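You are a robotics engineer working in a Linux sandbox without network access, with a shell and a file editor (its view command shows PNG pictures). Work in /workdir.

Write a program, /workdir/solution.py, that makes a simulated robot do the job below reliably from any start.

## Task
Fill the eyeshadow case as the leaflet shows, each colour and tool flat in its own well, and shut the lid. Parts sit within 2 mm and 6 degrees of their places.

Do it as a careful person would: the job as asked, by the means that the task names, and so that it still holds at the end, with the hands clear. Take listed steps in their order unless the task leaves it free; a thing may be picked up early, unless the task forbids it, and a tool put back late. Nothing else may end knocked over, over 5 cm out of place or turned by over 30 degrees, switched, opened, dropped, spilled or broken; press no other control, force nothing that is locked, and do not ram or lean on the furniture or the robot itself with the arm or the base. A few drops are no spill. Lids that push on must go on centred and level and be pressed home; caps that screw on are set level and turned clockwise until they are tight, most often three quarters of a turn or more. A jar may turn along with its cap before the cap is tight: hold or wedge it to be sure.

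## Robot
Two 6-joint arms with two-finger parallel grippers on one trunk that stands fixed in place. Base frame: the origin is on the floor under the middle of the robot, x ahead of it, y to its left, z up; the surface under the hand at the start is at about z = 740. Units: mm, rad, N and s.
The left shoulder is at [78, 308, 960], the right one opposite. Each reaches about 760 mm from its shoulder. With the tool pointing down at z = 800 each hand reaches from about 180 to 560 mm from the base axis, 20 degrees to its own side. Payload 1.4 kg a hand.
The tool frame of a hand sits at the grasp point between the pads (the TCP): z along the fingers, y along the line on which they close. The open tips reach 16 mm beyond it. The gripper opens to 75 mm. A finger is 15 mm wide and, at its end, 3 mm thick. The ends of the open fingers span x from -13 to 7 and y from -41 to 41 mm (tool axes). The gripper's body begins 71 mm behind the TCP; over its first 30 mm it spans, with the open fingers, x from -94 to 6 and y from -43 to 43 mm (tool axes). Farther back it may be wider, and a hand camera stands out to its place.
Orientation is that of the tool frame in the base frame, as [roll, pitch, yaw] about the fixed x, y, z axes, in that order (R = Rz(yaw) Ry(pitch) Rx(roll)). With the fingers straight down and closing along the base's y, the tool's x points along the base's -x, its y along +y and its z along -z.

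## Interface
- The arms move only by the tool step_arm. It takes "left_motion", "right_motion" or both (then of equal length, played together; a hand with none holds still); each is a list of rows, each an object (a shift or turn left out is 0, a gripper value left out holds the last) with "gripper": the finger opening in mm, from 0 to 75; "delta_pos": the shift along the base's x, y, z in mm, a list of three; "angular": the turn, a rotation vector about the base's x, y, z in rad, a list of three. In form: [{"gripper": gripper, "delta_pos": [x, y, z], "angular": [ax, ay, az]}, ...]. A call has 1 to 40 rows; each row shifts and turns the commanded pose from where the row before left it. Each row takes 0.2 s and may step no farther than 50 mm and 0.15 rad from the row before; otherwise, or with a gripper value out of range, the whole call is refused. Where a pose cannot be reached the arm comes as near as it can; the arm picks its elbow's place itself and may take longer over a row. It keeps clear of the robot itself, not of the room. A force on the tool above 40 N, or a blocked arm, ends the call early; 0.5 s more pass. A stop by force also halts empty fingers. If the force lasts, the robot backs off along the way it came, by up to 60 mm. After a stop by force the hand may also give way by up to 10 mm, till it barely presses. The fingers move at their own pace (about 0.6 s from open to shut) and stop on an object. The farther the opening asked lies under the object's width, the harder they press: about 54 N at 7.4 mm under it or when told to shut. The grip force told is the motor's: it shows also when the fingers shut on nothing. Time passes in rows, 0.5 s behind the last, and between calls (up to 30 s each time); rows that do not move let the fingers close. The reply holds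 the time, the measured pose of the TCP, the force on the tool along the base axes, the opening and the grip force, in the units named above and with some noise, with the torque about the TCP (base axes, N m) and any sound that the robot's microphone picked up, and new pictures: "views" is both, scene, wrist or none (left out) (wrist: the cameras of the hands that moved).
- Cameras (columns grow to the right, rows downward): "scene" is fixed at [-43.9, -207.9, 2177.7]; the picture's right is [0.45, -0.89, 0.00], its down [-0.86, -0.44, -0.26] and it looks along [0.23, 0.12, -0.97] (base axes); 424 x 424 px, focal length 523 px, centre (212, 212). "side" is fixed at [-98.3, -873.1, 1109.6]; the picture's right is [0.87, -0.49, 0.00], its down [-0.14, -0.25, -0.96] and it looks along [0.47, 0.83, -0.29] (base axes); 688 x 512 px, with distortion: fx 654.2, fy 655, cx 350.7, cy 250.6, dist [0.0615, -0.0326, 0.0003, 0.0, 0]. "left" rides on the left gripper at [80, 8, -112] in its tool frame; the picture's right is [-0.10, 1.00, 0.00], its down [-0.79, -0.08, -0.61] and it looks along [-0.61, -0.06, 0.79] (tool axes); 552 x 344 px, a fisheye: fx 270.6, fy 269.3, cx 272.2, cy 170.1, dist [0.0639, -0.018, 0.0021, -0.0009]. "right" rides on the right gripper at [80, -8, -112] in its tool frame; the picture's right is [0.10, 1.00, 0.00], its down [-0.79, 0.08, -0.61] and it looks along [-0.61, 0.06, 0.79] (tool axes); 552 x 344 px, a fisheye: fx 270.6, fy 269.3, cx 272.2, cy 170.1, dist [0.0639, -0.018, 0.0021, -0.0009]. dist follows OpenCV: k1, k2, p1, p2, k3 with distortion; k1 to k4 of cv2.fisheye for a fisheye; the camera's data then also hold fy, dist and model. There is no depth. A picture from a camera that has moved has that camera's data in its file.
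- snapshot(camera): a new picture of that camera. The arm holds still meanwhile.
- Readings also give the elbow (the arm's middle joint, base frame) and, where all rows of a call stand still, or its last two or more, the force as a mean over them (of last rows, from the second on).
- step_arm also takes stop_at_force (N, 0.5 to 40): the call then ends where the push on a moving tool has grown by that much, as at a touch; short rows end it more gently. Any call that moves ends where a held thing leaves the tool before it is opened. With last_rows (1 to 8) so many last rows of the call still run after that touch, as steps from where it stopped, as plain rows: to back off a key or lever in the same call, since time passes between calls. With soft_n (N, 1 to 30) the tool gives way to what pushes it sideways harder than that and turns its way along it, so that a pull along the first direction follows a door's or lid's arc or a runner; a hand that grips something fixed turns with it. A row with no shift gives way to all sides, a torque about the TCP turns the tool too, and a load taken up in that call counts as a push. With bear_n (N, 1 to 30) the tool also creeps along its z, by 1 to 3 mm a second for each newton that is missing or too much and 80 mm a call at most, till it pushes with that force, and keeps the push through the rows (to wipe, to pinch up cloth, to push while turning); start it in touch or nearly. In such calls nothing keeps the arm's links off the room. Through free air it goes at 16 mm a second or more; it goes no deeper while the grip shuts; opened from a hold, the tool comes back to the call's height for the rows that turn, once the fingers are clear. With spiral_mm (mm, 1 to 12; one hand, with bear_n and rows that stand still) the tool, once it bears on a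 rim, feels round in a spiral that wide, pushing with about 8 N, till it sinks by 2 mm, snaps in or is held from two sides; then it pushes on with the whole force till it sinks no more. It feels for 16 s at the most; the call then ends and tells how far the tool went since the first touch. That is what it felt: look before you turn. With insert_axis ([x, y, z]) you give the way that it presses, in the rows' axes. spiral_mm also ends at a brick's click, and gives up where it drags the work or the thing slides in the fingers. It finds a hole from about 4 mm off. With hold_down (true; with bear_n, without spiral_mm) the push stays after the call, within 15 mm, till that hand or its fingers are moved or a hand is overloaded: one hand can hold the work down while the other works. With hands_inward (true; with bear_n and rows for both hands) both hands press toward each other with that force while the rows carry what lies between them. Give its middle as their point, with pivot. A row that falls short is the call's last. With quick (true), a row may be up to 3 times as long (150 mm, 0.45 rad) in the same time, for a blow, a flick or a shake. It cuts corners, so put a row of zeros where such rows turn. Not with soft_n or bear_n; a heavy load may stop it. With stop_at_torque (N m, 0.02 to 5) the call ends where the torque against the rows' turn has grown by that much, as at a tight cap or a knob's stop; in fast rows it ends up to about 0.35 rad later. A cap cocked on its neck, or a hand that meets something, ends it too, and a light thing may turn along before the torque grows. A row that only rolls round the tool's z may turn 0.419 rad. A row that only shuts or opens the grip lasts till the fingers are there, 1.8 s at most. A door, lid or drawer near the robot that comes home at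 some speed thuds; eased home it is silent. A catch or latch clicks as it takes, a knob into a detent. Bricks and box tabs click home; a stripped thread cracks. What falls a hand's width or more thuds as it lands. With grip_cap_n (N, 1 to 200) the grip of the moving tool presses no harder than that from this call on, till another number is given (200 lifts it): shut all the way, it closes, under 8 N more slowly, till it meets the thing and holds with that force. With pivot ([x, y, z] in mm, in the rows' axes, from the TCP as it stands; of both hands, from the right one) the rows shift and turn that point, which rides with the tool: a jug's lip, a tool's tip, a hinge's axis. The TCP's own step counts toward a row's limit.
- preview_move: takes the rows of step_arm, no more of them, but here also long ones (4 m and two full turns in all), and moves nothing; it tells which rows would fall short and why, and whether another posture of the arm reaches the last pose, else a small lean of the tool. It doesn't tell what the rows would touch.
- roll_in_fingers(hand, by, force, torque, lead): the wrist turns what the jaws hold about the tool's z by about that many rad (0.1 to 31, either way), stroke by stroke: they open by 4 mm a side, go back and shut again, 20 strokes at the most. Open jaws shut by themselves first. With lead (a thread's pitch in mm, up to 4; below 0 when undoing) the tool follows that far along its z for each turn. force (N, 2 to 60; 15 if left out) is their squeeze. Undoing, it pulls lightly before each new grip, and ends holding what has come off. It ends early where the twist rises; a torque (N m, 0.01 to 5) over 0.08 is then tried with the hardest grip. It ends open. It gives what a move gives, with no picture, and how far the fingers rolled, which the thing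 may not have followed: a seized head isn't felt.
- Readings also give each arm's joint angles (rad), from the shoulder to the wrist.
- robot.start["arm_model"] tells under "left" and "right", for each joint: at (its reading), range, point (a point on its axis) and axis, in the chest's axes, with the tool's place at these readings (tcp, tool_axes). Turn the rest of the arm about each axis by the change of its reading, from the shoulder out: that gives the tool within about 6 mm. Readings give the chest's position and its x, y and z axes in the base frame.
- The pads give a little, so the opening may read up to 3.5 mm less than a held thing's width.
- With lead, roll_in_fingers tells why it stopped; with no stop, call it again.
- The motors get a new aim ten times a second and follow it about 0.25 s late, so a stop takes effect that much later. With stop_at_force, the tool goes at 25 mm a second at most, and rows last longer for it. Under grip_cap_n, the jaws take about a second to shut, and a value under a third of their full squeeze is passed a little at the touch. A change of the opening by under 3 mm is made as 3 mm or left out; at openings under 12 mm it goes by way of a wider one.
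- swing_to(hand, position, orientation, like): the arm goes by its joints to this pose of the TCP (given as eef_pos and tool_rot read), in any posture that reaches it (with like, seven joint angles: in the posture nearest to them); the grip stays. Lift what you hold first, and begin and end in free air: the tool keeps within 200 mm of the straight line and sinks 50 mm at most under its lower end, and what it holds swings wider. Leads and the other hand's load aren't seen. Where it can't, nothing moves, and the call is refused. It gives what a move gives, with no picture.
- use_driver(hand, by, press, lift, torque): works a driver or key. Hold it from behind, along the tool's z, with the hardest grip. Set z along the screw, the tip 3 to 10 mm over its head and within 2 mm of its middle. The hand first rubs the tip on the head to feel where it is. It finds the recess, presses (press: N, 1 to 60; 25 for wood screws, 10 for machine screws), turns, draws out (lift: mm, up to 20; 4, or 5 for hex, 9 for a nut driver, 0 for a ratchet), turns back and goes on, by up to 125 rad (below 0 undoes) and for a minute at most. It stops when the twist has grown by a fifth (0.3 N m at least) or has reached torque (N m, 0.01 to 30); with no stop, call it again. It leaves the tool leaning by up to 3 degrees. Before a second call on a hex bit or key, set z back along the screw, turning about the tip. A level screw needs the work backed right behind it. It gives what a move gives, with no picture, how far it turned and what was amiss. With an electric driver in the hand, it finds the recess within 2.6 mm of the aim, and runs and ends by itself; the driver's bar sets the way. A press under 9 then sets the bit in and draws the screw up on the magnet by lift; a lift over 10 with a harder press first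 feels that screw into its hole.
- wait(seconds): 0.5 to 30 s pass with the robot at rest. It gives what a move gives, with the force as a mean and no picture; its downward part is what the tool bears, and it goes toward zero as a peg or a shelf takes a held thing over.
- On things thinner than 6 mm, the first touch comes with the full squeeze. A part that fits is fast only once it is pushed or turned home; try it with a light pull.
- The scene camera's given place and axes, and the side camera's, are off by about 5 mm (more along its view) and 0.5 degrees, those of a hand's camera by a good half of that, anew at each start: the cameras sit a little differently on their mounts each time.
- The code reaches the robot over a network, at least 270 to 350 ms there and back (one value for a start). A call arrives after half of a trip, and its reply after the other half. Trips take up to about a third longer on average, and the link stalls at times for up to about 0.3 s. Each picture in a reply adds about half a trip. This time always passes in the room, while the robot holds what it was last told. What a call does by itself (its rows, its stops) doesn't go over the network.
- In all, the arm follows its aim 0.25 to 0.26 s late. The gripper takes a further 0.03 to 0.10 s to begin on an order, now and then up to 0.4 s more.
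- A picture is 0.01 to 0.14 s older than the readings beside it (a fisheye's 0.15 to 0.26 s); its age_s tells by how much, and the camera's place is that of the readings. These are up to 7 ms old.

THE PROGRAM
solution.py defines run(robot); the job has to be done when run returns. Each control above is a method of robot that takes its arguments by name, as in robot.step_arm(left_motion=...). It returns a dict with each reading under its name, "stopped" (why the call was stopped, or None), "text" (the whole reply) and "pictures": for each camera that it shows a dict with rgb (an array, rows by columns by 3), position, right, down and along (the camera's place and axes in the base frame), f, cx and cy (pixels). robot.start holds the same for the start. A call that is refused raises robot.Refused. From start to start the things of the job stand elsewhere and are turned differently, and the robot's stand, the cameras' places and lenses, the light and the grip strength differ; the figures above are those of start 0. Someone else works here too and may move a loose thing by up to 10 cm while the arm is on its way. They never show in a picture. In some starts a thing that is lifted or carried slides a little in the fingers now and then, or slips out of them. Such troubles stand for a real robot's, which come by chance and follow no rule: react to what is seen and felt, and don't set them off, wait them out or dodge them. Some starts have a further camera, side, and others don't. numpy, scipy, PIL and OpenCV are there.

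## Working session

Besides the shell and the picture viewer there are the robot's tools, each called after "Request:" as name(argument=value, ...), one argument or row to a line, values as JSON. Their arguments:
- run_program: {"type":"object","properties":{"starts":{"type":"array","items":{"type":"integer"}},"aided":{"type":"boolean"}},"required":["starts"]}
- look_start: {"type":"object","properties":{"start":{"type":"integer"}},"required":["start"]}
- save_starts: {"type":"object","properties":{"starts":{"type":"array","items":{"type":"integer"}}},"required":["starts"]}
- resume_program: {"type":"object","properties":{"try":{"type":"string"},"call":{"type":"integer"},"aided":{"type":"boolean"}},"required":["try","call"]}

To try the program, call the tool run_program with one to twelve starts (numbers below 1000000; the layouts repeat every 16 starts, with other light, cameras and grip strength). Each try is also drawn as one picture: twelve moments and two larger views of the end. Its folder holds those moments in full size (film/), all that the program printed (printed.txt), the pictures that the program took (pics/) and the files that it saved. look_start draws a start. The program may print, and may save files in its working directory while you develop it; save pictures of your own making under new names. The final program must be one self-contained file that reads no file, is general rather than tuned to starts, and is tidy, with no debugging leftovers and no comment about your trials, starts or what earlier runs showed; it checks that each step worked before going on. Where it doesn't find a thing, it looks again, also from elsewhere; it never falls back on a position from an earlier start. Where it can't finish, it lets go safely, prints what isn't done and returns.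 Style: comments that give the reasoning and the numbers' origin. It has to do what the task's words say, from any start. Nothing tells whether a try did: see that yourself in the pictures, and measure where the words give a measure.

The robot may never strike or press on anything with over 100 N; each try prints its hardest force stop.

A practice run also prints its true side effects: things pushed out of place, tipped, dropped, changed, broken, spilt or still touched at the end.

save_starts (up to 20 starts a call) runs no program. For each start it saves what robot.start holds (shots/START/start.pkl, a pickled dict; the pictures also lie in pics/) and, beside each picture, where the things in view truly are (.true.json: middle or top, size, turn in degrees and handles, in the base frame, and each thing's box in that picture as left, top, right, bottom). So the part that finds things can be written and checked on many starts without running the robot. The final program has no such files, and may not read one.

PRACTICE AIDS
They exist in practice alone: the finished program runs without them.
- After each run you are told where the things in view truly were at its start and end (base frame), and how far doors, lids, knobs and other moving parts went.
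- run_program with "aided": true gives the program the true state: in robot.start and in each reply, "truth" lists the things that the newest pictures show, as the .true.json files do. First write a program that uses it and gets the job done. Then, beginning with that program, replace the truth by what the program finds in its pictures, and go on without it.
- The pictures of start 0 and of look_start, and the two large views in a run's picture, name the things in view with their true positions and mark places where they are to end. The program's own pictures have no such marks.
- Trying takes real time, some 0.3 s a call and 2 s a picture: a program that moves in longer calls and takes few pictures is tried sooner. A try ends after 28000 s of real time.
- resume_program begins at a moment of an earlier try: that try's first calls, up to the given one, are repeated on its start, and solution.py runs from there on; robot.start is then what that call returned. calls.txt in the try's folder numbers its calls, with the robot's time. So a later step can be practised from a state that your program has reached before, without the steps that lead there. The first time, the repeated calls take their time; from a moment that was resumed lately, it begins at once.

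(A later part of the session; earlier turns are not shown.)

View /workdir/v/a.png

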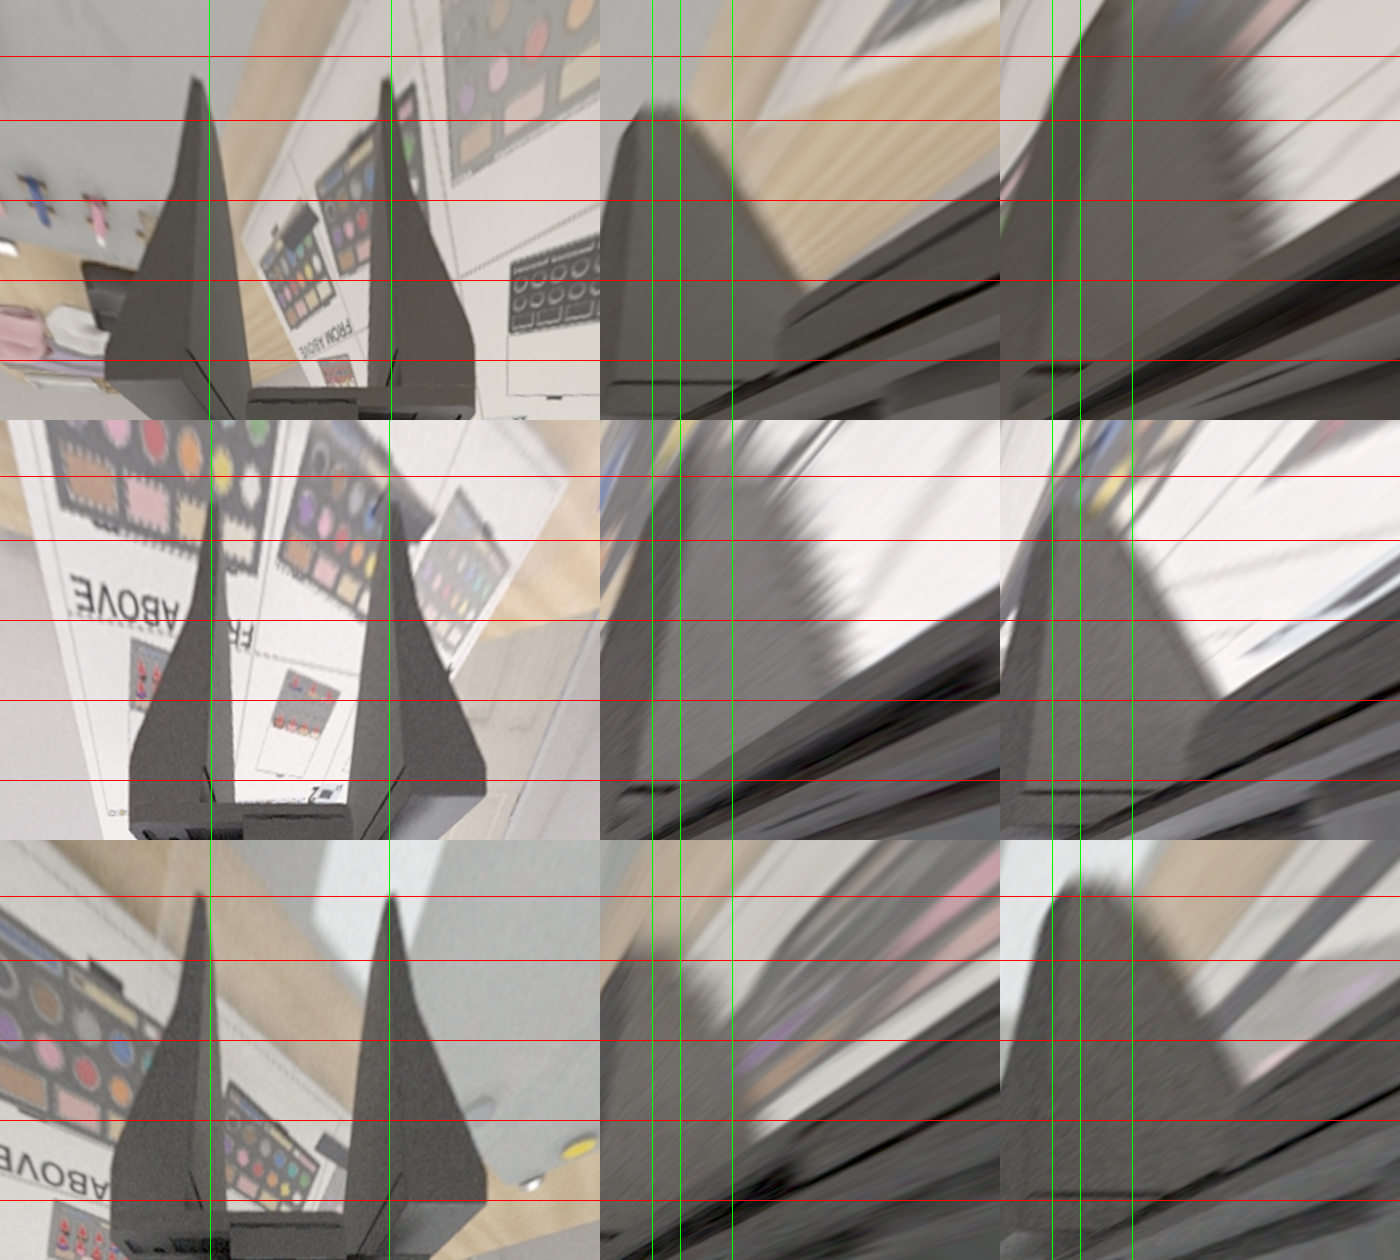

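```bash
cd /workdir; ls -la . dev runs v | head -120
```

```text
.:
total 52
drwxr-xr-x  8 agent agent  4096 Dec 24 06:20 .
drwxr-xr-x 22 root  root   4096 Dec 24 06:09 ..
drwxr-xr-x  2 agent agent  4096 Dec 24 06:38 dev
drwxr-xr-x  2 agent agent  4096 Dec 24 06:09 pics
drwxr-xr-x  9 agent agent  4096 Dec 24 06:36 runs
drwxr-xr-x 18 agent agent  4096 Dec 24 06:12 shots
-rw-r--r--  1 agent agent 10546 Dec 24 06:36 solution.py
drwxr-xr-x  3 agent agent  4096 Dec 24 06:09 start0
-rw-r--r--  1 agent agent   179 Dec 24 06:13 tr.py
drwxr-xr-x  2 agent agent  4096 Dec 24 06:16 v

dev:
total 76
drwxr-xr-x 2 agent agent 4096 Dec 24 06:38 .
drwxr-xr-x 8 agent agent 4096 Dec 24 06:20 ..
-rw-r--r-- 1 agent agent 8430 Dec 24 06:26 ba.pkl
-rw-r--r-- 1 agent agent 2101 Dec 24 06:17 cam.py
-rw-r--r-- 1 agent agent 6622 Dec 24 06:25 caseba.py
-rw-r--r-- 1 agent agent 3233 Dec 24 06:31 ex3.py
-rw-r--r-- 1 agent agent 1334 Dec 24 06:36 ex4.py
-rw-r--r-- 1 agent agent 1720 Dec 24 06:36 exh.py
-rw-r--r-- 1 agent agent 1893 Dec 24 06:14 exhead.py
-rw-r--r-- 1 agent agent 1676 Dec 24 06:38 fing.py
-rw-r--r-- 1 agent agent 1692 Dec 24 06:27 kfit.py
-rw-r--r-- 1 agent agent 1332 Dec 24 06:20 kin.py
-rw-r--r-- 1 agent agent  810 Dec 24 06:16 mont.py
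-rw-r--r-- 1 agent agent 7492 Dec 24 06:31 p1_core.py
-rw-r--r-- 1 agent agent 1081 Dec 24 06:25 prof.py

runs:
total 36
drwxr-xr-x 9 agent agent 4096 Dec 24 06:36 .
drwxr-xr-x 8 agent agent 4096 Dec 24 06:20 ..
drwxr-xr-x 4 agent agent 4096 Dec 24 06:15 002_start0
drwxr-xr-x 4 agent agent 4096 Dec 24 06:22 003_start0
drwxr-xr-x 4 agent agent 4096 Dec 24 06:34 004_start1
drwxr-xr-x 4 agent agent 4096 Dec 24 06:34 004_start10
drwxr-xr-x 4 agent agent 4096 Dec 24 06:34 004_start14
drwxr-xr-x 4 agent agent 4096 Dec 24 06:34 004_start2
drwxr-xr-x 4 agent agent 4096 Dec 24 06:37 005_start0

v:
total 12700
drwxr-xr-x 2 agent agent    4096 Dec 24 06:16 .
drwxr-xr-x 8 agent agent    4096 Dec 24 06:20 ..
-rw-r--r-- 1 agent agent 2086270 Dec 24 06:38 a.png
-rw-r--r-- 1 agent agent  932953 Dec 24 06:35 b.png
-rw-r--r-- 1 agent agent  535386 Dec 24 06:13 s0_left.png
-rw-r--r-- 1 agent agent  562186 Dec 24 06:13 s0_right.png
-rw-r--r-- 1 agent agent  933797 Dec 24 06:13 s0_scene.png
-rw-r--r-- 1 agent agent 1115631 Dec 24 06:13 s0_side.png
-rw-r--r-- 1 agent agent 1608643 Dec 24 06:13 top0.png
-rw-r--r-- 1 agent agent 1654555 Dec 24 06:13 top1.png
-rw-r--r-- 1 agent agent 1768973 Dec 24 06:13 top2.png
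-rw-r--r-- 1 agent agent 1782711 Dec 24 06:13 top3.png
```

```bash
cd /workdir; cat dev/p1_core.py; cat dev/exh.py; cat dev/ex4.py
```

```text
"""Fill the eyeshadow case as its leaflet shows and shut the lid."""
import cv2
import numpy as np
from scipy import ndimage as ndi
from scipy.spatial.transform import Rotation

cv2.setNumThreads(1)
UP = np.array([0.0, 0.0, 1.0])
HANDS = ("left", "right")
rad = np.radians


# ---------------------------------------------------------------- small geometry

def unit(v):
    v = np.asarray(v, float)
    return v / np.maximum(np.linalg.norm(v, axis=-1, keepdims=True), 1e-12)


def turn(w):
    """Rotation matrix of a rotation vector."""
    return cv2.Rodrigues(np.asarray(w, float))[0]


def turn_of(R):
    """Rotation vector of a rotation matrix."""
    return Rotation.from_matrix(R).as_rotvec()


def wrap(a, period=2 * np.pi):
    return (a + period / 2) % period - period / 2


def heading(a):
    return np.array([np.cos(a), np.sin(a), 0.0])


def tool_axes(yaw, pitch=0.0):
    """Fingers down, camera toward -heading(yaw); pitch swings the tips ahead along the heading."""
    return turn([0, 0, yaw]) @ turn([0, -pitch, 0]) @ np.diag([-1.0, 1.0, -1.0])


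def solve(residual, x, rounds=5, soft=None):
    """Gauss-Newton; residuals beyond `soft` are weighted down (Cauchy). Gives x and the information matrix."""
    x = np.array(x, float)
    for _ in range(rounds):
        r = residual(x)
        J = np.stack([(residual(x + 1e-3 * e) - r) / 1e-3 for e in np.eye(len(x))], 1)
        step = np.zeros(len(x))
        for _ in range(1 if soft is None else 5):
            w = np.ones(len(r)) if soft is None else 1 / (1 + ((r + J @ step) / soft) ** 2)
            info = J.T @ (J * w[:, None]) + 1e-9 * np.eye(len(x))
            step = -np.linalg.solve(info, J.T @ (w * r))
        x += step
    return x, info


# ---------------------------------------------------------------- pictures

class View:
    """A picture with its lens model and the place (p) and axes (R) of its camera."""

    def __init__(self, picture):
        self.rgb = np.asarray(picture["rgb"], np.float32)
        self.grey = self.rgb.mean(2)
        self.p = np.array(picture["position"], float)
        u, _, vt = np.linalg.svd(np.array([picture[k] for k in ("right", "down", "along")], float).T)
        self.R = u @ vt
        self.f = np.array([picture["f"], picture.get("fy", picture["f"])], float)
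        self.c = np.array([picture["cx"], picture["cy"]], float)
        self.fisheye = picture.get("model") == "fisheye"
        self.k = np.array(picture.get("dist", np.zeros(5)), float)
        self.hidden = np.zeros(self.grey.shape, np.uint8)

    def stretch(self, s):
        """Radial distortion factor for a squared angle (fisheye) or a squared tangent."""
        k = self.k
        if self.fisheye:
            return 1 + s * (k[0] + s * (k[1] + s * (k[2] + s * k[3])))
        return 1 + np.minimum(s, 1) * (k[0] + np.minimum(s, 1) * k[1])

    def pixel(self, X, p=None, R=None):
        d = (np.asarray(X, float) - (self.p if p is None else p)) @ (self.R if R is None else R)
        r = np.hypot(d[..., 0], d[..., 1]) + 1e-9
        t = np.arctan2(r, d[..., 2])
        t = np.minimum(t, 1.7) if self.fisheye else np.tan(np.minimum(t, 1.4))
        return d[..., :2] * (t * self.stretch(t * t) / r)[..., None] * self.f + self.c

    def ray(self, uv):
        a = (np.asarray(uv, float) - self.c) / self.f
        bent = t = np.linalg.norm(a, axis=-1) + 1e-9
        for _ in range(8):
            t = bent / self.stretch(t * t)
        t = t if self.fisheye else np.arctan(t)
        return np.concatenate([a * (np.sin(t) / bent)[..., None], np.cos(t)[..., None]], -1) @ self.R.T

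    def on_level(self, uv, z):
        d = self.ray(uv)
        return self.p + d * ((z - self.p[2]) / np.minimum(d[..., 2], -1e-3))[..., None]

    def sample(self, image, uv):
        uv = np.asarray(uv, np.float32)
        flat = uv.reshape(-1, 2)
        rows = -(-len(flat) // 1024)
        grid = np.resize(flat, (max(rows, 1) * 1024, 2)).reshape(-1, 1024, 2)
        out = cv2.remap(image, grid, None, cv2.INTER_CUBIC, borderMode=cv2.BORDER_REPLICATE)
        return out.reshape(-1, *image.shape[2:])[:len(flat)].reshape(uv.shape[:-1] + image.shape[2:])

    def shows(self, uv, margin=4):
        h, w = self.grey.shape
        u, v = np.round(uv[..., 0]).astype(int), np.round(uv[..., 1]).astype(int)
        inside = (u >= margin) & (u < w - margin) & (v >= margin) & (v < h - margin)
        return inside & (self.hidden[np.clip(v, 0, h - 1), np.clip(u, 0, w - 1)] == 0)


# ---------------------------------------------------------------- kinematics

class Chain:
    """One arm: a swivel, three parallel pitch joints, a sideways wrist joint and a roll."""
    USED = [0, 1, 3, 4, 5, 6]  # the third of the seven reported joints does not exist on this arm

    def __init__(self, model, chest, axes):
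        self.at = np.array(model["at"], float)[self.USED]
        self.range = np.array(model["range"], float)[self.USED]
        self.point = np.array(model["point"], float)[self.USED] @ axes + chest
        self.axis = unit(np.array(model["axis"], float)[self.USED] @ axes)
        self.tcp = np.array(model["tcp"], float) @ axes + chest
        u, _, vt = np.linalg.svd((np.array(model["tool_axes"], float) @ axes).T)
        self.R = u @ vt
        self.base = self.point[0]
        # The last two axes meet in a point that rides with the tool.
        s = np.linalg.lstsq(np.c_[self.axis[4], -self.axis[5]], self.point[5] - self.point[4], rcond=None)[0]
        wrist = self.point[4] + s[0] * self.axis[4]
        self.wrist = (wrist - self.tcp) @ self.R
        self.hand = np.linalg.norm(wrist - self.point[3])
        self.upper, self.fore = np.linalg.norm(np.diff(self.point[1:4], axis=0), axis=1)
        self.shoulder = np.array([np.linalg.norm((self.point[1] - self.base)[:2]), self.point[1, 2]])
        side = np.cross(UP, unit((wrist - self.base) * [1, 1, 0]))
        self.sense = np.sign([self.axis[0] @ UP, *(self.axis[1:4] @ side),
                              self.axis[4] @ np.cross(side, self.R[:, 2]), self.axis[5] @ self.R[:, 2]])
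        self.zero = self.angles(self.tcp, self.R)[0]

    def forward(self, q):
        R, t = np.eye(3), np.zeros(3)
        for point, axis, angle in zip(self.point, self.axis, q - self.at):
            Q = turn(axis * angle)
            R, t = R @ Q, t + R @ (point - Q @ point)
        return R @ self.tcp + t, R @ self.R

    def angles(self, p, R):
        """Link angles for a pose, and by how many mm the stretched arm would outreach it."""
        wrist = p + R @ self.wrist - self.base * [1, 1, 0]
        swivel = np.arctan2(wrist[1], wrist[0])
        x, _, z = (turn([0, 0, -swivel]) @ R).T
        hand = np.arctan2(-z[0], -z[2])
        along = np.array([-np.sin(hand), 0, -np.cos(hand)])
        across = np.array([along[2], 0, -along[0]])
        sideways = np.arctan2(-z[1], z @ along)
        roll = np.arctan2(x @ np.cross(z, across), x @ across)
        r, h = np.array([np.hypot(*wrist[:2]), wrist[2]]) - self.hand * along[::2] - self.shoulder
        d = np.hypot(r, h)
        a, b = self.upper, self.fore
        elbow = np.arccos(np.clip((d * d - a * a - b * b) / (2 * a * b), -1, 1))
        upper = np.arctan2(r, h) - np.arctan2(b * np.sin(elbow), a + b * np.cos(elbow))
        return np.array([swivel, upper, elbow, hand - upper - elbow, sideways, roll]), a + b - d

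    def inverse(self, p, R):
        angles, spare = self.angles(p, R)
        return self.at + (angles - self.zero) * self.sense, spare
import pickle
LOG=[]
class X:
    def __init__(s,robot):
        s.r=robot; S=robot.start; s.C={h:Chain(S['arm_model'][h],np.array(S['chest position']),np.array(S['chest axes'])) for h in HANDS}
        s.cmd={h:(np.array(S[h+'_eef_pos']),Rotation.from_euler('xyz',S[h+'_tool_rot']).as_matrix()) for h in HANDS}; s.g={h:75 for h in HANDS}
        LOG.append(dict(S,tag='start'))
    def ok(s,h,p,R):
        q,sp=s.C[h].inverse(p,R); return sp>4 and (q>s.C[h].range[:,0]+.05).all() and (q<s.C[h].range[:,1]-.05).all()
    def go(s,h,p,R,g=None,views=None,tag='go'):
        C=s.C[h]; p=np.array(p,float)
        if not s.ok(h,p,R): print('skip',tag,h,p); return
        q0=C.inverse(*s.cmd[h])[0]; q1=C.inverse(p,R)[0]
        if g is not None: s.g[h]=g
        for n in range(1,60):
            P=[s.cmd[h]]+[C.forward(q0+(q1-q0)*k/n) for k in range(1,n)]+[(p,R)]
            rows=[dict(delta_pos=list(b[0]-a[0]),angular=list(turn_of(b[1]@a[1].T)),gripper=s.g[h]) for a,b in zip(P,P[1:])]
            if all(np.linalg.norm(r['delta_pos'])<40 and np.linalg.norm(r['angular'])<.14 for r in rows): break
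        r=s.r.step_arm(**{h+'_motion':rows+[{}]*(2 if g is None else 4)},**({'views':views} if views else {})); s.cmd[h]=(p,R)
        LOG.append(dict(r,tag=tag,h=h,cmd=s.cmd[h])); e=np.array(r[h+'_eef_pos'])-p
        if np.abs(e).max()>11 or r['stopped']: print(len(LOG)-1,tag,h,p,e,r['stopped'])
    def az(s,h,p): d=np.array(p)-s.C[h].base; return np.arctan2(d[1],d[0])
    def hover(s,h,p,dy=0,tag='',views='wrist',g=None):
        for a in range(0,60,5):
            R=tool_axes(s.az(h,p)+dy,rad(a))
            if s.ok(h,np.array(p,float),R): return s.go(h,p,R,views=views,tag=tag,g=g)
        print('far',tag)
def run(robot):
    np.set_printoptions(suppress=True,precision=1,linewidth=200)
    x=X(robot); h='right'; C=x.C[h]
    def show(tag,r):
        p=np.array(r[h+'_eef_pos']); R=Rotation.from_euler('xyz',r[h+'_tool_rot']).as_matrix()
        print(f"{tag:8s}{r['time_s']:6.1f}",p-x.cmd[h][0],(C.inverse(p,R)[0]-C.inverse(*x.cmd[h])[0])*1e3,np.array(r[h+'_contact_force']))
    def rows(ds,tag,**k):
        r=robot.step_arm(right_motion=[dict(delta_pos=list(map(float,d))) for d in ds],**k); x.cmd[h]=(x.cmd[h][0]+np.sum(ds,0),x.cmd[h][1]); show(tag,r)
    for P,a in (([400,-300,810],0),([530,-300,810],0),([640,-330,830],32)):
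        print(P)
        x.go(h,[380,-300,900],tool_axes(0,0)); x.go(h,P,tool_axes(0,rad(a))); show('go',LOG[-1])
        for i in range(4): show('wait',robot.wait(seconds=0.5))
        for i in range(3): show('zero',robot.step_arm(right_motion=[{}]))
        for g in (30,60,30): show('grip',robot.step_arm(right_motion=[dict(gripper=g)]+[{}]*3))
        x.g[h]=30
        for i in range(2): show('wait',robot.wait(seconds=0.5))
        for i in range(5): rows([[0,0,0.01]],'tiny')
        for i in range(14): rows([[0,0,-1.5]],'down')
        rows([[0,0,3]]*7,'up'); rows([[0,0,-1]]*20,'slowdn'); rows([[0,0,3]]*7,'up'); rows([[0,0,-1]]*20,'slowdn'); rows([[0,0,3]]*7,'up'); rows([[0,0,-1]]*20,'slowdn')
```

```bash
cd /workdir; cat dev/caseba.py; cat dev/kfit.py; cat dev/fing.py; cat dev/mont.py; cat dev/ex3.py; cat tr.py
```

```text
from cam import *
from kin import *
from mont import mont
from scipy import ndimage as ndi
from scipy.optimize import least_squares
np.set_printoptions(suppress=True,linewidth=200,precision=2)
M0=dict(L=266.4,W=159.4,H=6.,d=3.,r=14.1,x1=11.5,x2=-31.,xr=54.,ra=50.2,rb=29.2,xs=-65.5,sa=72.,sb=10.5,ds=3.,dr=3.,rf=0.,ch=0.)
def model(M):
    # rows: point, inward(dark side) normal, depth, kind
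    P=[];N=[];D=[];K=[]
    def add(p,n,d,k): P.append([*p,0]);N.append([*n,0]);D.append(d);K.append(k)
    def rect(cx,cy,a,b,d,k,step,mar,sg=1):
        for t in np.linspace(-a/2+mar,a/2-mar,NN[k][0]):
            add((cx+b/2,cy+t),(-sg,0),d,k); add((cx-b/2,cy+t),(sg,0),d,k)
        for t in np.linspace(-b/2+mar,b/2-mar,NN[k][1]):
            add((cx+t,cy+a/2),(0,-sg),d,k); add((cx+t,cy-a/2),(0,sg),d,k)
    NN={0:(60,36),2:(12,6),3:(16,2)}
    rect(0,0,M['L'],M['W'],M['H'],0,4,10,-1)
    for x in (M['x1'],M['x2']):
        for j in range(6):
            for a in np.arange(24)*np.pi/12: add((x+M['r']*np.cos(a),(j-2.5)*250/6+M['r']*np.sin(a)),(-np.cos(a),-np.sin(a)),M['d'],1)
    for j in range(4): rect(M['xr'],(j-1.5)*62.5,M['ra'],M['rb'],M['dr'],2,4,3)
    for j in range(3): rect(M['xs'],(j-1)*250/3,M['sa'],M['sb'],M['ds'],3,4,3)
    return map(np.array,(P,N,D,K))
def edges(M,p,sel=None):
    P,N,D,K=model(M)
    see=((p-P)*N).sum(1)>0
    low=P-np.outer(D,[0,0,1])
    # type: outer silhouette; rim; floor
    X=np.vstack([np.where(see[:,None],low,P),P+N*(see*M['rf'])[:,None],low+N*M['ch']]); NN=np.vstack([N,N,N]); n=len(P)
    sign=np.r_[np.ones(n),-np.ones(n),np.ones(n)]
    ok=np.r_[K==0,(K>0),(K>0)&see]
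    return X,NN,sign,ok,np.r_[K,K,K],np.vstack([P,P,P]),np.vstack([low,low,low])
def measure(c,M,p,R,reach,mask,only_outer=False):
    X,N,sg,ok,K,P,low=edges(M,p)
    uv=c.proj(X,p,R); T=np.cross(N,[0,0,1.]); t=c.proj(X+T*0.1,p,R)-uv; t/=np.linalg.norm(t,axis=1)[:,None]
    n=np.c_[t[:,1],-t[:,0]]; n*=np.sign(((c.proj(X+N*0.1,p,R)-uv)*n).sum(1))[:,None]
    wid=np.abs(((c.proj(low,p,R)-c.proj(P,p,R))*n).sum(1))
    near=((p-P)*N).sum(1)<0
    ok&=(K==0)|(wid>2.2)|(near&(wid>1.0))
    if only_outer: ok&=K==0
    ok&=(uv[:,0]>4)&(uv[:,0]<547)&(uv[:,1]>4)&(uv[:,1]<339)
    ok&=ndi.map_coordinates(mask,uv.T[::-1],order=0)==0
    idx=np.nonzero(ok)[0]; uv,n,t,sg=uv[idx],n[idx],t[idx],sg[idx]
    s=np.arange(-reach-1,reach+1.01,0.25)
    g=c.rgb.astype('f4').mean(2)
    Q=uv[:,None,None]+n[:,None,None]*s[None,:,None,None]+t[:,None,None]*np.array([-1.5,-.5,.5,1.5])[None,None,:,None]
    pr=ndi.map_coordinates(g,[Q[...,1],Q[...,0]],order=3,mode='nearest').mean(2)
    d=ndi.gaussian_filter1d(pr,2.0,axis=1,order=1)*4*sg[:,None]
    k=d[:,4:-4].argmax(1)+4; r=np.arange(len(k)); a,b,cc=d[r,k-1],d[r,k],d[r,k+1]
    off=s[k]+0.25*0.5*(a-cc)/np.minimum(a-2*b+cc,-1e-6)
    good=(k>4)&(k<len(s)-5)&(b>np.where(K[idx]==0,6,0.9))
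    return idx[good],(uv+n*off[:,None])[good],n[good],b[good]
def gmask(h):
    m=np.zeros((344,552),'u1'); dx=0 if h=='right' else -1
    cv2.fillPoly(m,[np.array([[236,128],[250,128],[246,205],[287,205],[287,128],[303,128],[390,240],[410,344],[115,344],[130,250]])+[dx,0]],1); return m
def fitpose(c,M,p,R,mask,sched=((14,1),(8,1),(5,0),(3,0),(2.5,0),(1.5,0),(1.5,0))):
    for reach,oo in sched:
        idx,m,n,b=measure(c,M,p,R,reach,mask,oo); X=edges(M,p)[0][idx]
        f=lambda v:np.r_[((c.proj(X,p+v[:3],rv(v[3:])@R)-m)*n).sum(1),v[:3]/30,v[3:]*5]
        o=least_squares(f,np.zeros(6),loss='soft_l1',f_scale=0.3,x_scale=[1,1,1,.01,.01,.01]); p=p+o.x[:3]; R=rv(o.x[3:])@R
    return p,R,idx,m,n,o.fun[:-6]
if __name__=='__main__':
    L=pickle.load(open('../runs/003_start0/log.pkl','rb'))
    V=[];ims=[]
    for i,r in enumerate(L):
        if r['tag'] in('start',) or i>95: continue
        for h,pic in r['pictures'].items():
            c=Cam(pic); mask=gmask(h); p=c.p-[386,-118,760]; R=c.R
            # coarse search on dark blob
            g=cv2.GaussianBlur(c.rgb.astype('f4').mean(2),(0,0),3)
            def cost(v):
                X,N,sg,ok,K,P,low=edges(M0,p); X=X[ok&(K==0)]; N=N[ok&(K==0)]
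                a=c.proj(X+N*5,p+v[:3],rv([0,0,v[3]])@R); bb=c.proj(X-N*5,p+v[:3],rv([0,0,v[3]])@R)
                w=(ndi.map_coordinates(mask,a.T[::-1],order=0,cval=1)==0)&(ndi.map_coordinates(mask,bb.T[::-1],order=0,cval=1)==0)
                return -((ndi.map_coordinates(g,a.T[::-1],order=1)-ndi.map_coordinates(g,bb.T[::-1],order=1))*w).sum()
            if i in (2,84):
                best=min(((cost(np.array([a,b,0,y])),a,b,y) for a in range(-24,25,4) for b in range(-24,25,4) for y in (-.06,-.03,0,.03,.06))); print(best); v0=np.array([best[1],best[2],0,best[3]])
                p=p+v0[:3]; R=rv([0,0,v0[3]])@R
            else: p=p+np.array([-1,-16,0] if h=='right' else [-14,-18,-3]); R=rv(np.radians([1.3,1.4,3.1] if h=='right' else [1,-2.5,2.1]))@R
            p,R,idx,m,n,res=fitpose(c,M0,p,R,mask)
            dp=p-(c.p-[386,-118,760]); dR=R@c.R.T
            
            V.append([i,h,c,p,R,mask])
    M=dict(M0); keys=list(M)
    U=[v for v in V if L[v[0]]['tag']=='cal']+V[:2]
    for it in range(4):
        ms=[measure(v[2],M,v[3],v[4],1.5,v[5]) for v in U]
        def f(x):
            Mx={k:M[k]+x[j] for j,k in enumerate(keys)}; out=[]
            P,N,D,K=model(Mx); low=P-np.outer(D,[0,0,1])
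            for j,(v,(idx,m,n,b)) in enumerate(zip(U,ms)):
                see=((v[3]-P)*N).sum(1)>0; X=np.vstack([np.where(see[:,None],low,P),P+N*(see*Mx['rf'])[:,None],low+N*Mx['ch']])[idx]
                w=x[len(keys)+6*j:][:6]; out.append(((v[2].proj(X,v[3]+w[:3],rv(w[3:]*.01)@v[4])-m)*n).sum(1))
            return np.concatenate(out)
        o=least_squares(f,np.zeros(len(keys)+6*len(U)),loss='soft_l1',f_scale=0.2,max_nfev=8)
        M={k:M[k]+o.x[j] for j,k in enumerate(keys)}
        for j,v in enumerate(U): w=o.x[len(keys)+6*j:][:6]; v[3]=v[3]+w[:3]; v[4]=rv(w[3:]*.01)@v[4]
        print({k:round(float(v),2) for k,v in M.items()},np.median(np.abs(o.fun)))
    out=[]
    for v in V:
        p,R,idx,m,n,res=fitpose(v[2],M,v[3],v[4],v[5],((2,0),(1.5,0))); out.append((v[0],v[1],p,R)); print(v[0],v[1],len(idx),np.median(np.abs(res)).round(2),p-(v[2].p-[386,-118,760]),np.degrees(logr(R@v[2].R.T)))
        if v[0] in (2,70,85,91):
            im=cv2.resize(np.clip(v[2].rgb*1.8,0,255).astype('u1'),None,fx=3,fy=3,interpolation=cv2.INTER_CUBIC)[:700,200:1500].copy()
            for q,e in zip(m,res): cv2.circle(im,tuple(np.round(q*3+1-[200,0]).astype(int).tolist()),1,(0,255,0) if abs(e)<0.3 else (255,0,0),-1)
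            ims.append(im)
    mont(ims[:2],1,'../v/a.png'); pickle.dump((M,out),open('ba.pkl','wb'))
from caseba import *
M,out=pickle.load(open('ba.pkl','rb'))
L=pickle.load(open('../runs/003_start0/log.pkl','rb'))
S=L[0]; K={h:Kin(S['arm_model'][h],np.array(S['chest position'])) for h in ('left','right')}
obs=[]
for i,h,p,R in out:
    r=L[i]; q0=np.array(r[h+'_joint angles'])[J6]; tp=np.array(r[h+'_eef_pos']); tR=Rot.from_euler('xyz',r[h+'_tool_rot']).as_matrix()
    q=K[h].ik(tp,tR,q0); c=Cam(r['pictures'][h]); qc=K[h].ik(*r['cmd'][h],q0)
    mp=tR.T@(c.p-tp); mR=tR.T@c.R
    obs.append((i,h,q,mp,mR,p,R,qc-q))
for o in obs[:3]+obs[-3:]: print(o[3],np.degrees(logr(o[4])))
def run(back,sag):
  def f(x,show=False):
    res=[]
    for i,h,q,mp,mR,p,R,e in obs:
        y=x[5+24*(h=='left'):][:24]
        J=K[h].fk(q,True)[2]; tau=J[2]/400
        tp,tR=K[h].fk(q+y[:6]*.01+back*y[12:18]*.001*np.tanh(e/0.003)+sag*y[18:24]*tau*.01)
        cp=tp+tR@(mp+y[6:9]); cR=tR@rv(y[9:12]*.01)@mR
        Q=rv([0,0,x[3]*.01]); cp2=Q@p*(1+x[4]*.01)+[386,-118,760]+x[:3]; cR2=Q@R
        w=logr(cR2@cR.T); tipe=cp2+cR2@mR.T@(np.array([0,0,16])-mp)-(cp+cR@mR.T@(np.array([0,0,16])-mp))
        res+=[*(tipe/0.5),*(w/0.004)]
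        if show: print(i,tipe,np.degrees(w))
    for k in (5,29): res+=[*(x[k:k+6]/3),*(x[k+6:k+9]/2),*(x[k+9:k+12]/.3),*(x[k+12:k+18]/4),*(x[k+18:k+24]/2)]
    res+=[x[2]/0.5]
    return np.array(res)
  o=least_squares(f,np.zeros(53),loss='soft_l1'); x=o.x
  r=o.fun[:6*len(obs)].reshape(-1,6)
  print(back,sag,'case',x[:5],'rms',r[:,:3].std(0)*.5,np.degrees(r[:,3:].std(0)*.004))
  for k in (5,29): print(' off',np.degrees(x[k:k+6]*.01),'mount',x[k+6:k+9],np.degrees(x[k+9:k+12]*.01),'back',x[k+12:k+18],'sag',x[k+18:k+24])
  return f,x
run(0,0); run(1,0); f,x=run(1,1)
from p1_core import *
from mont import mont
import pickle
np.set_printoptions(suppress=True,precision=1,linewidth=200)
def mounts(r,h):
    v=View(r['pictures'][h]); p=np.array(r[h+'_eef_pos']); R=Rotation.from_euler('xyz',r[h+'_tool_rot']).as_matrix()
    return (v.p-p)@R, R.T@v.R
MS={h:[] for h in HANDS}; V={h:[] for h in HANDS}
for s in range(16):
    S=pickle.load(open(f'../shots/{s}/start.pkl','rb'))
    for h in HANDS: m=mounts(S,h); MS[h].append(np.r_[m[0],np.degrees(turn_of(m[1]))]); v=View(S['pictures'][h]); v.p,v.R=m; V[h].append(v)
for h in HANDS:
    print(h,np.mean(MS[h],0).round(3).tolist(),np.std(MS[h],0)); print([(v.f[0],*v.c) for v in V[h]][:6])
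ims=[]
for h in HANDS:
  for s in (10,1):
    L=pickle.load(open(f'../runs/004_start{s}/log.pkl','rb'))
    r=[r for r in L if r['tag']=='lid' and r['h']==h][1]
    v=View(r['pictures'][h]); v.p,v.R=mounts(r,h); w=r[h+'_grip_width']
    # unwrap onto the plane x=6 and onto the pad planes
    zs=np.arange(30,-75,-.25); ys=np.arange(-75,75,.25)
    Z,Y=np.meshgrid(zs,ys,indexing='ij'); a=v.sample(v.rgb,v.pixel(np.stack([Y*0+6,Y,Z],-1)))
    xs=np.arange(20,-80,-.25); Z,X=np.meshgrid(zs,xs,indexing='ij')
    b=[v.sample(v.rgb,v.pixel(np.stack([X,X*0+sg*w/2,Z],-1))) for sg in (-1,1)]
    im=(np.clip(np.hstack([a]+b)/255,0,1)**.55*255).astype('u1')
    for z in (16,0,-20,-40,-60): cv2.line(im,(0,int((30-z)*4)),(1400,int((30-z)*4)),(255,0,0),1)
    for y in (-w/2,w/2): cv2.line(im,(int((y+75)*4),0),(int((y+75)*4),420),(0,255,0),1)
    for o in (600,1000):
        for x in (7,0,-13): cv2.line(im,(o+int((20-x)*4),0),(o+int((20-x)*4),420),(0,255,0),1)
    ims.append(im)
mont(ims[1:],1,'../v/a.png')
import sys,cv2,numpy as np
def mont(ims,cols,out,scale=1,labels=None):
    ims=[cv2.resize(i,None,fx=scale,fy=scale,interpolation=cv2.INTER_CUBIC) for i in ims]
    H=max(i.shape[0] for i in ims); W=max(i.shape[1] for i in ims)
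    rows=(len(ims)+cols-1)//cols
    a=np.zeros((rows*H,cols*W,3),np.uint8)
    for k,i in enumerate(ims):
        if i.ndim==2: i=np.dstack([i]*3)
        i=np.ascontiguousarray(i)
        if labels: cv2.putText(i,str(labels[k]),(4,16),0,0.5,(255,255,0),1,cv2.LINE_AA)
        a[k//cols*H:k//cols*H+i.shape[0],k%cols*W:k%cols*W+i.shape[1]]=i
    cv2.imwrite(out,a[...,::-1])
if __name__=='__main__':
    out,cols,scale=sys.argv[1],int(sys.argv[2]),float(sys.argv[3])
    mont([cv2.imread(f)[...,::-1] for f in sys.argv[4:]],cols,out,scale,[f.split('/')[-1] for f in sys.argv[4:]])
import pickle
LOG=[]
class X:
    def __init__(s,robot):
        s.r=robot; S=robot.start; s.C={h:Chain(S['arm_model'][h],np.array(S['chest position']),np.array(S['chest axes'])) for h in HANDS}
        s.cmd={h:(np.array(S[h+'_eef_pos']),Rotation.from_euler('xyz',S[h+'_tool_rot']).as_matrix()) for h in HANDS}; s.g={h:75 for h in HANDS}
        LOG.append(dict(S,tag='start'))
    def ok(s,h,p,R):
        q,sp=s.C[h].inverse(p,R); return sp>4 and (q>s.C[h].range[:,0]+.05).all() and (q<s.C[h].range[:,1]-.05).all()
    def go(s,h,p,R,g=None,views=None,tag='go'):
        C=s.C[h]; p=np.array(p,float)
        if not s.ok(h,p,R): print('skip',tag,h,p); return
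        q0=C.inverse(*s.cmd[h])[0]; q1=C.inverse(p,R)[0]
        if g is not None: s.g[h]=g
        for n in range(1,60):
            P=[s.cmd[h]]+[C.forward(q0+(q1-q0)*k/n) for k in range(1,n)]+[(p,R)]
            rows=[dict(delta_pos=list(b[0]-a[0]),angular=list(turn_of(b[1]@a[1].T)),gripper=s.g[h]) for a,b in zip(P,P[1:])]
            if all(np.linalg.norm(r['delta_pos'])<40 and np.linalg.norm(r['angular'])<.14 for r in rows): break
        r=s.r.step_arm(**{h+'_motion':rows+[{}]*(2 if g is None else 4)},**({'views':views} if views else {})); s.cmd[h]=(p,R)
        LOG.append(dict(r,tag=tag,h=h,cmd=s.cmd[h])); e=np.array(r[h+'_eef_pos'])-p
        if np.abs(e).max()>11 or r['stopped']: print(len(LOG)-1,tag,h,p,e,r['stopped'])
    def az(s,h,p): d=np.array(p)-s.C[h].base; return np.arctan2(d[1],d[0])
    def hover(s,h,p,dy=0,tag='',views='wrist',g=None):
        for a in range(0,60,5):
            R=tool_axes(s.az(h,p)+dy,rad(a))
            if s.ok(h,np.array(p,float),R): return s.go(h,p,R,views=views,tag=tag,g=g)
        print('far',tag)
def run(robot):
    x=X(robot); T={t['name']:t for t in robot.start['truth']}
    x.hover('left',[230,480,930],views=None); x.hover('right',[230,-500,930],views='scene',tag='park')
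    T.update({t['name']:t for t in LOG[-1]['truth']})
    y=np.array([t['centre'] for t in T.values() if t['tilt']>20 and 'eyesh' in t['name']]); print(y)
    cx,cy={(284,431):(500,-105),(272,447):(392,-100),(286,428):(385,-110),(245,481):(440,-25)}[tuple(round(v) for v in robot.start['left_eef_pos'][:2])]
    for h in HANDS:
        sg=1 if h=='left' else -1
        x.hover(h,[cx,cy+sg*240,850],views=None)
        for g in (75,50,28,10,0): x.hover(h,[cx,cy+sg*240,850],tag='grip',g=g)
        x.g[h]=45
        for k,(dx,dy,dz,dyaw) in enumerate([(0,60,830,0),(-20,0,850,.7),(10,40,820,-.5),(-10,100,830,1.2),(20,90,860,-1.0),(30,20,820,.3)]):
            x.hover(h,[cx+dx,cy+sg*dy,dz],dyaw*sg,tag='cal')
        x.hover(h,[cx+90,cy+sg*60,900],tag='lid'); x.hover(h,[cx+150,cy+sg*130,900],-sg*.5,tag='lid');  x.hover(h,[cx+50,cy+sg*220,900],views=None)
        for n,t in sorted(T.items(),key=lambda a:a[1]['centre'][0]):
            if ('deep' in n)!=(h=='right'): continue
            c=np.array(t['centre']); x.hover(h,c+[0,0,60],tag=n)
            if t['tilt']>20: x.hover(h,c+[0,0,45],dy=0.8*sg,tag=n)
        if h=='right': x.hover(h,[cx+130,cy-250,830],1.3,tag='tools')
        p=x.cmd[h][0]; x.hover(h,[p[0],p[1],900],views=None)
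        x.hover(h,[230,sg*490,930],views=None)
    pickle.dump(LOG,open('log.pkl','wb'))
import json,glob
def truth(s):
    T={}
    for f in glob.glob(f'/workdir/shots/{s}/pics/*.true.json'):
        for t in json.load(open(f))['things']: T[t['name']]=t
    return T
```

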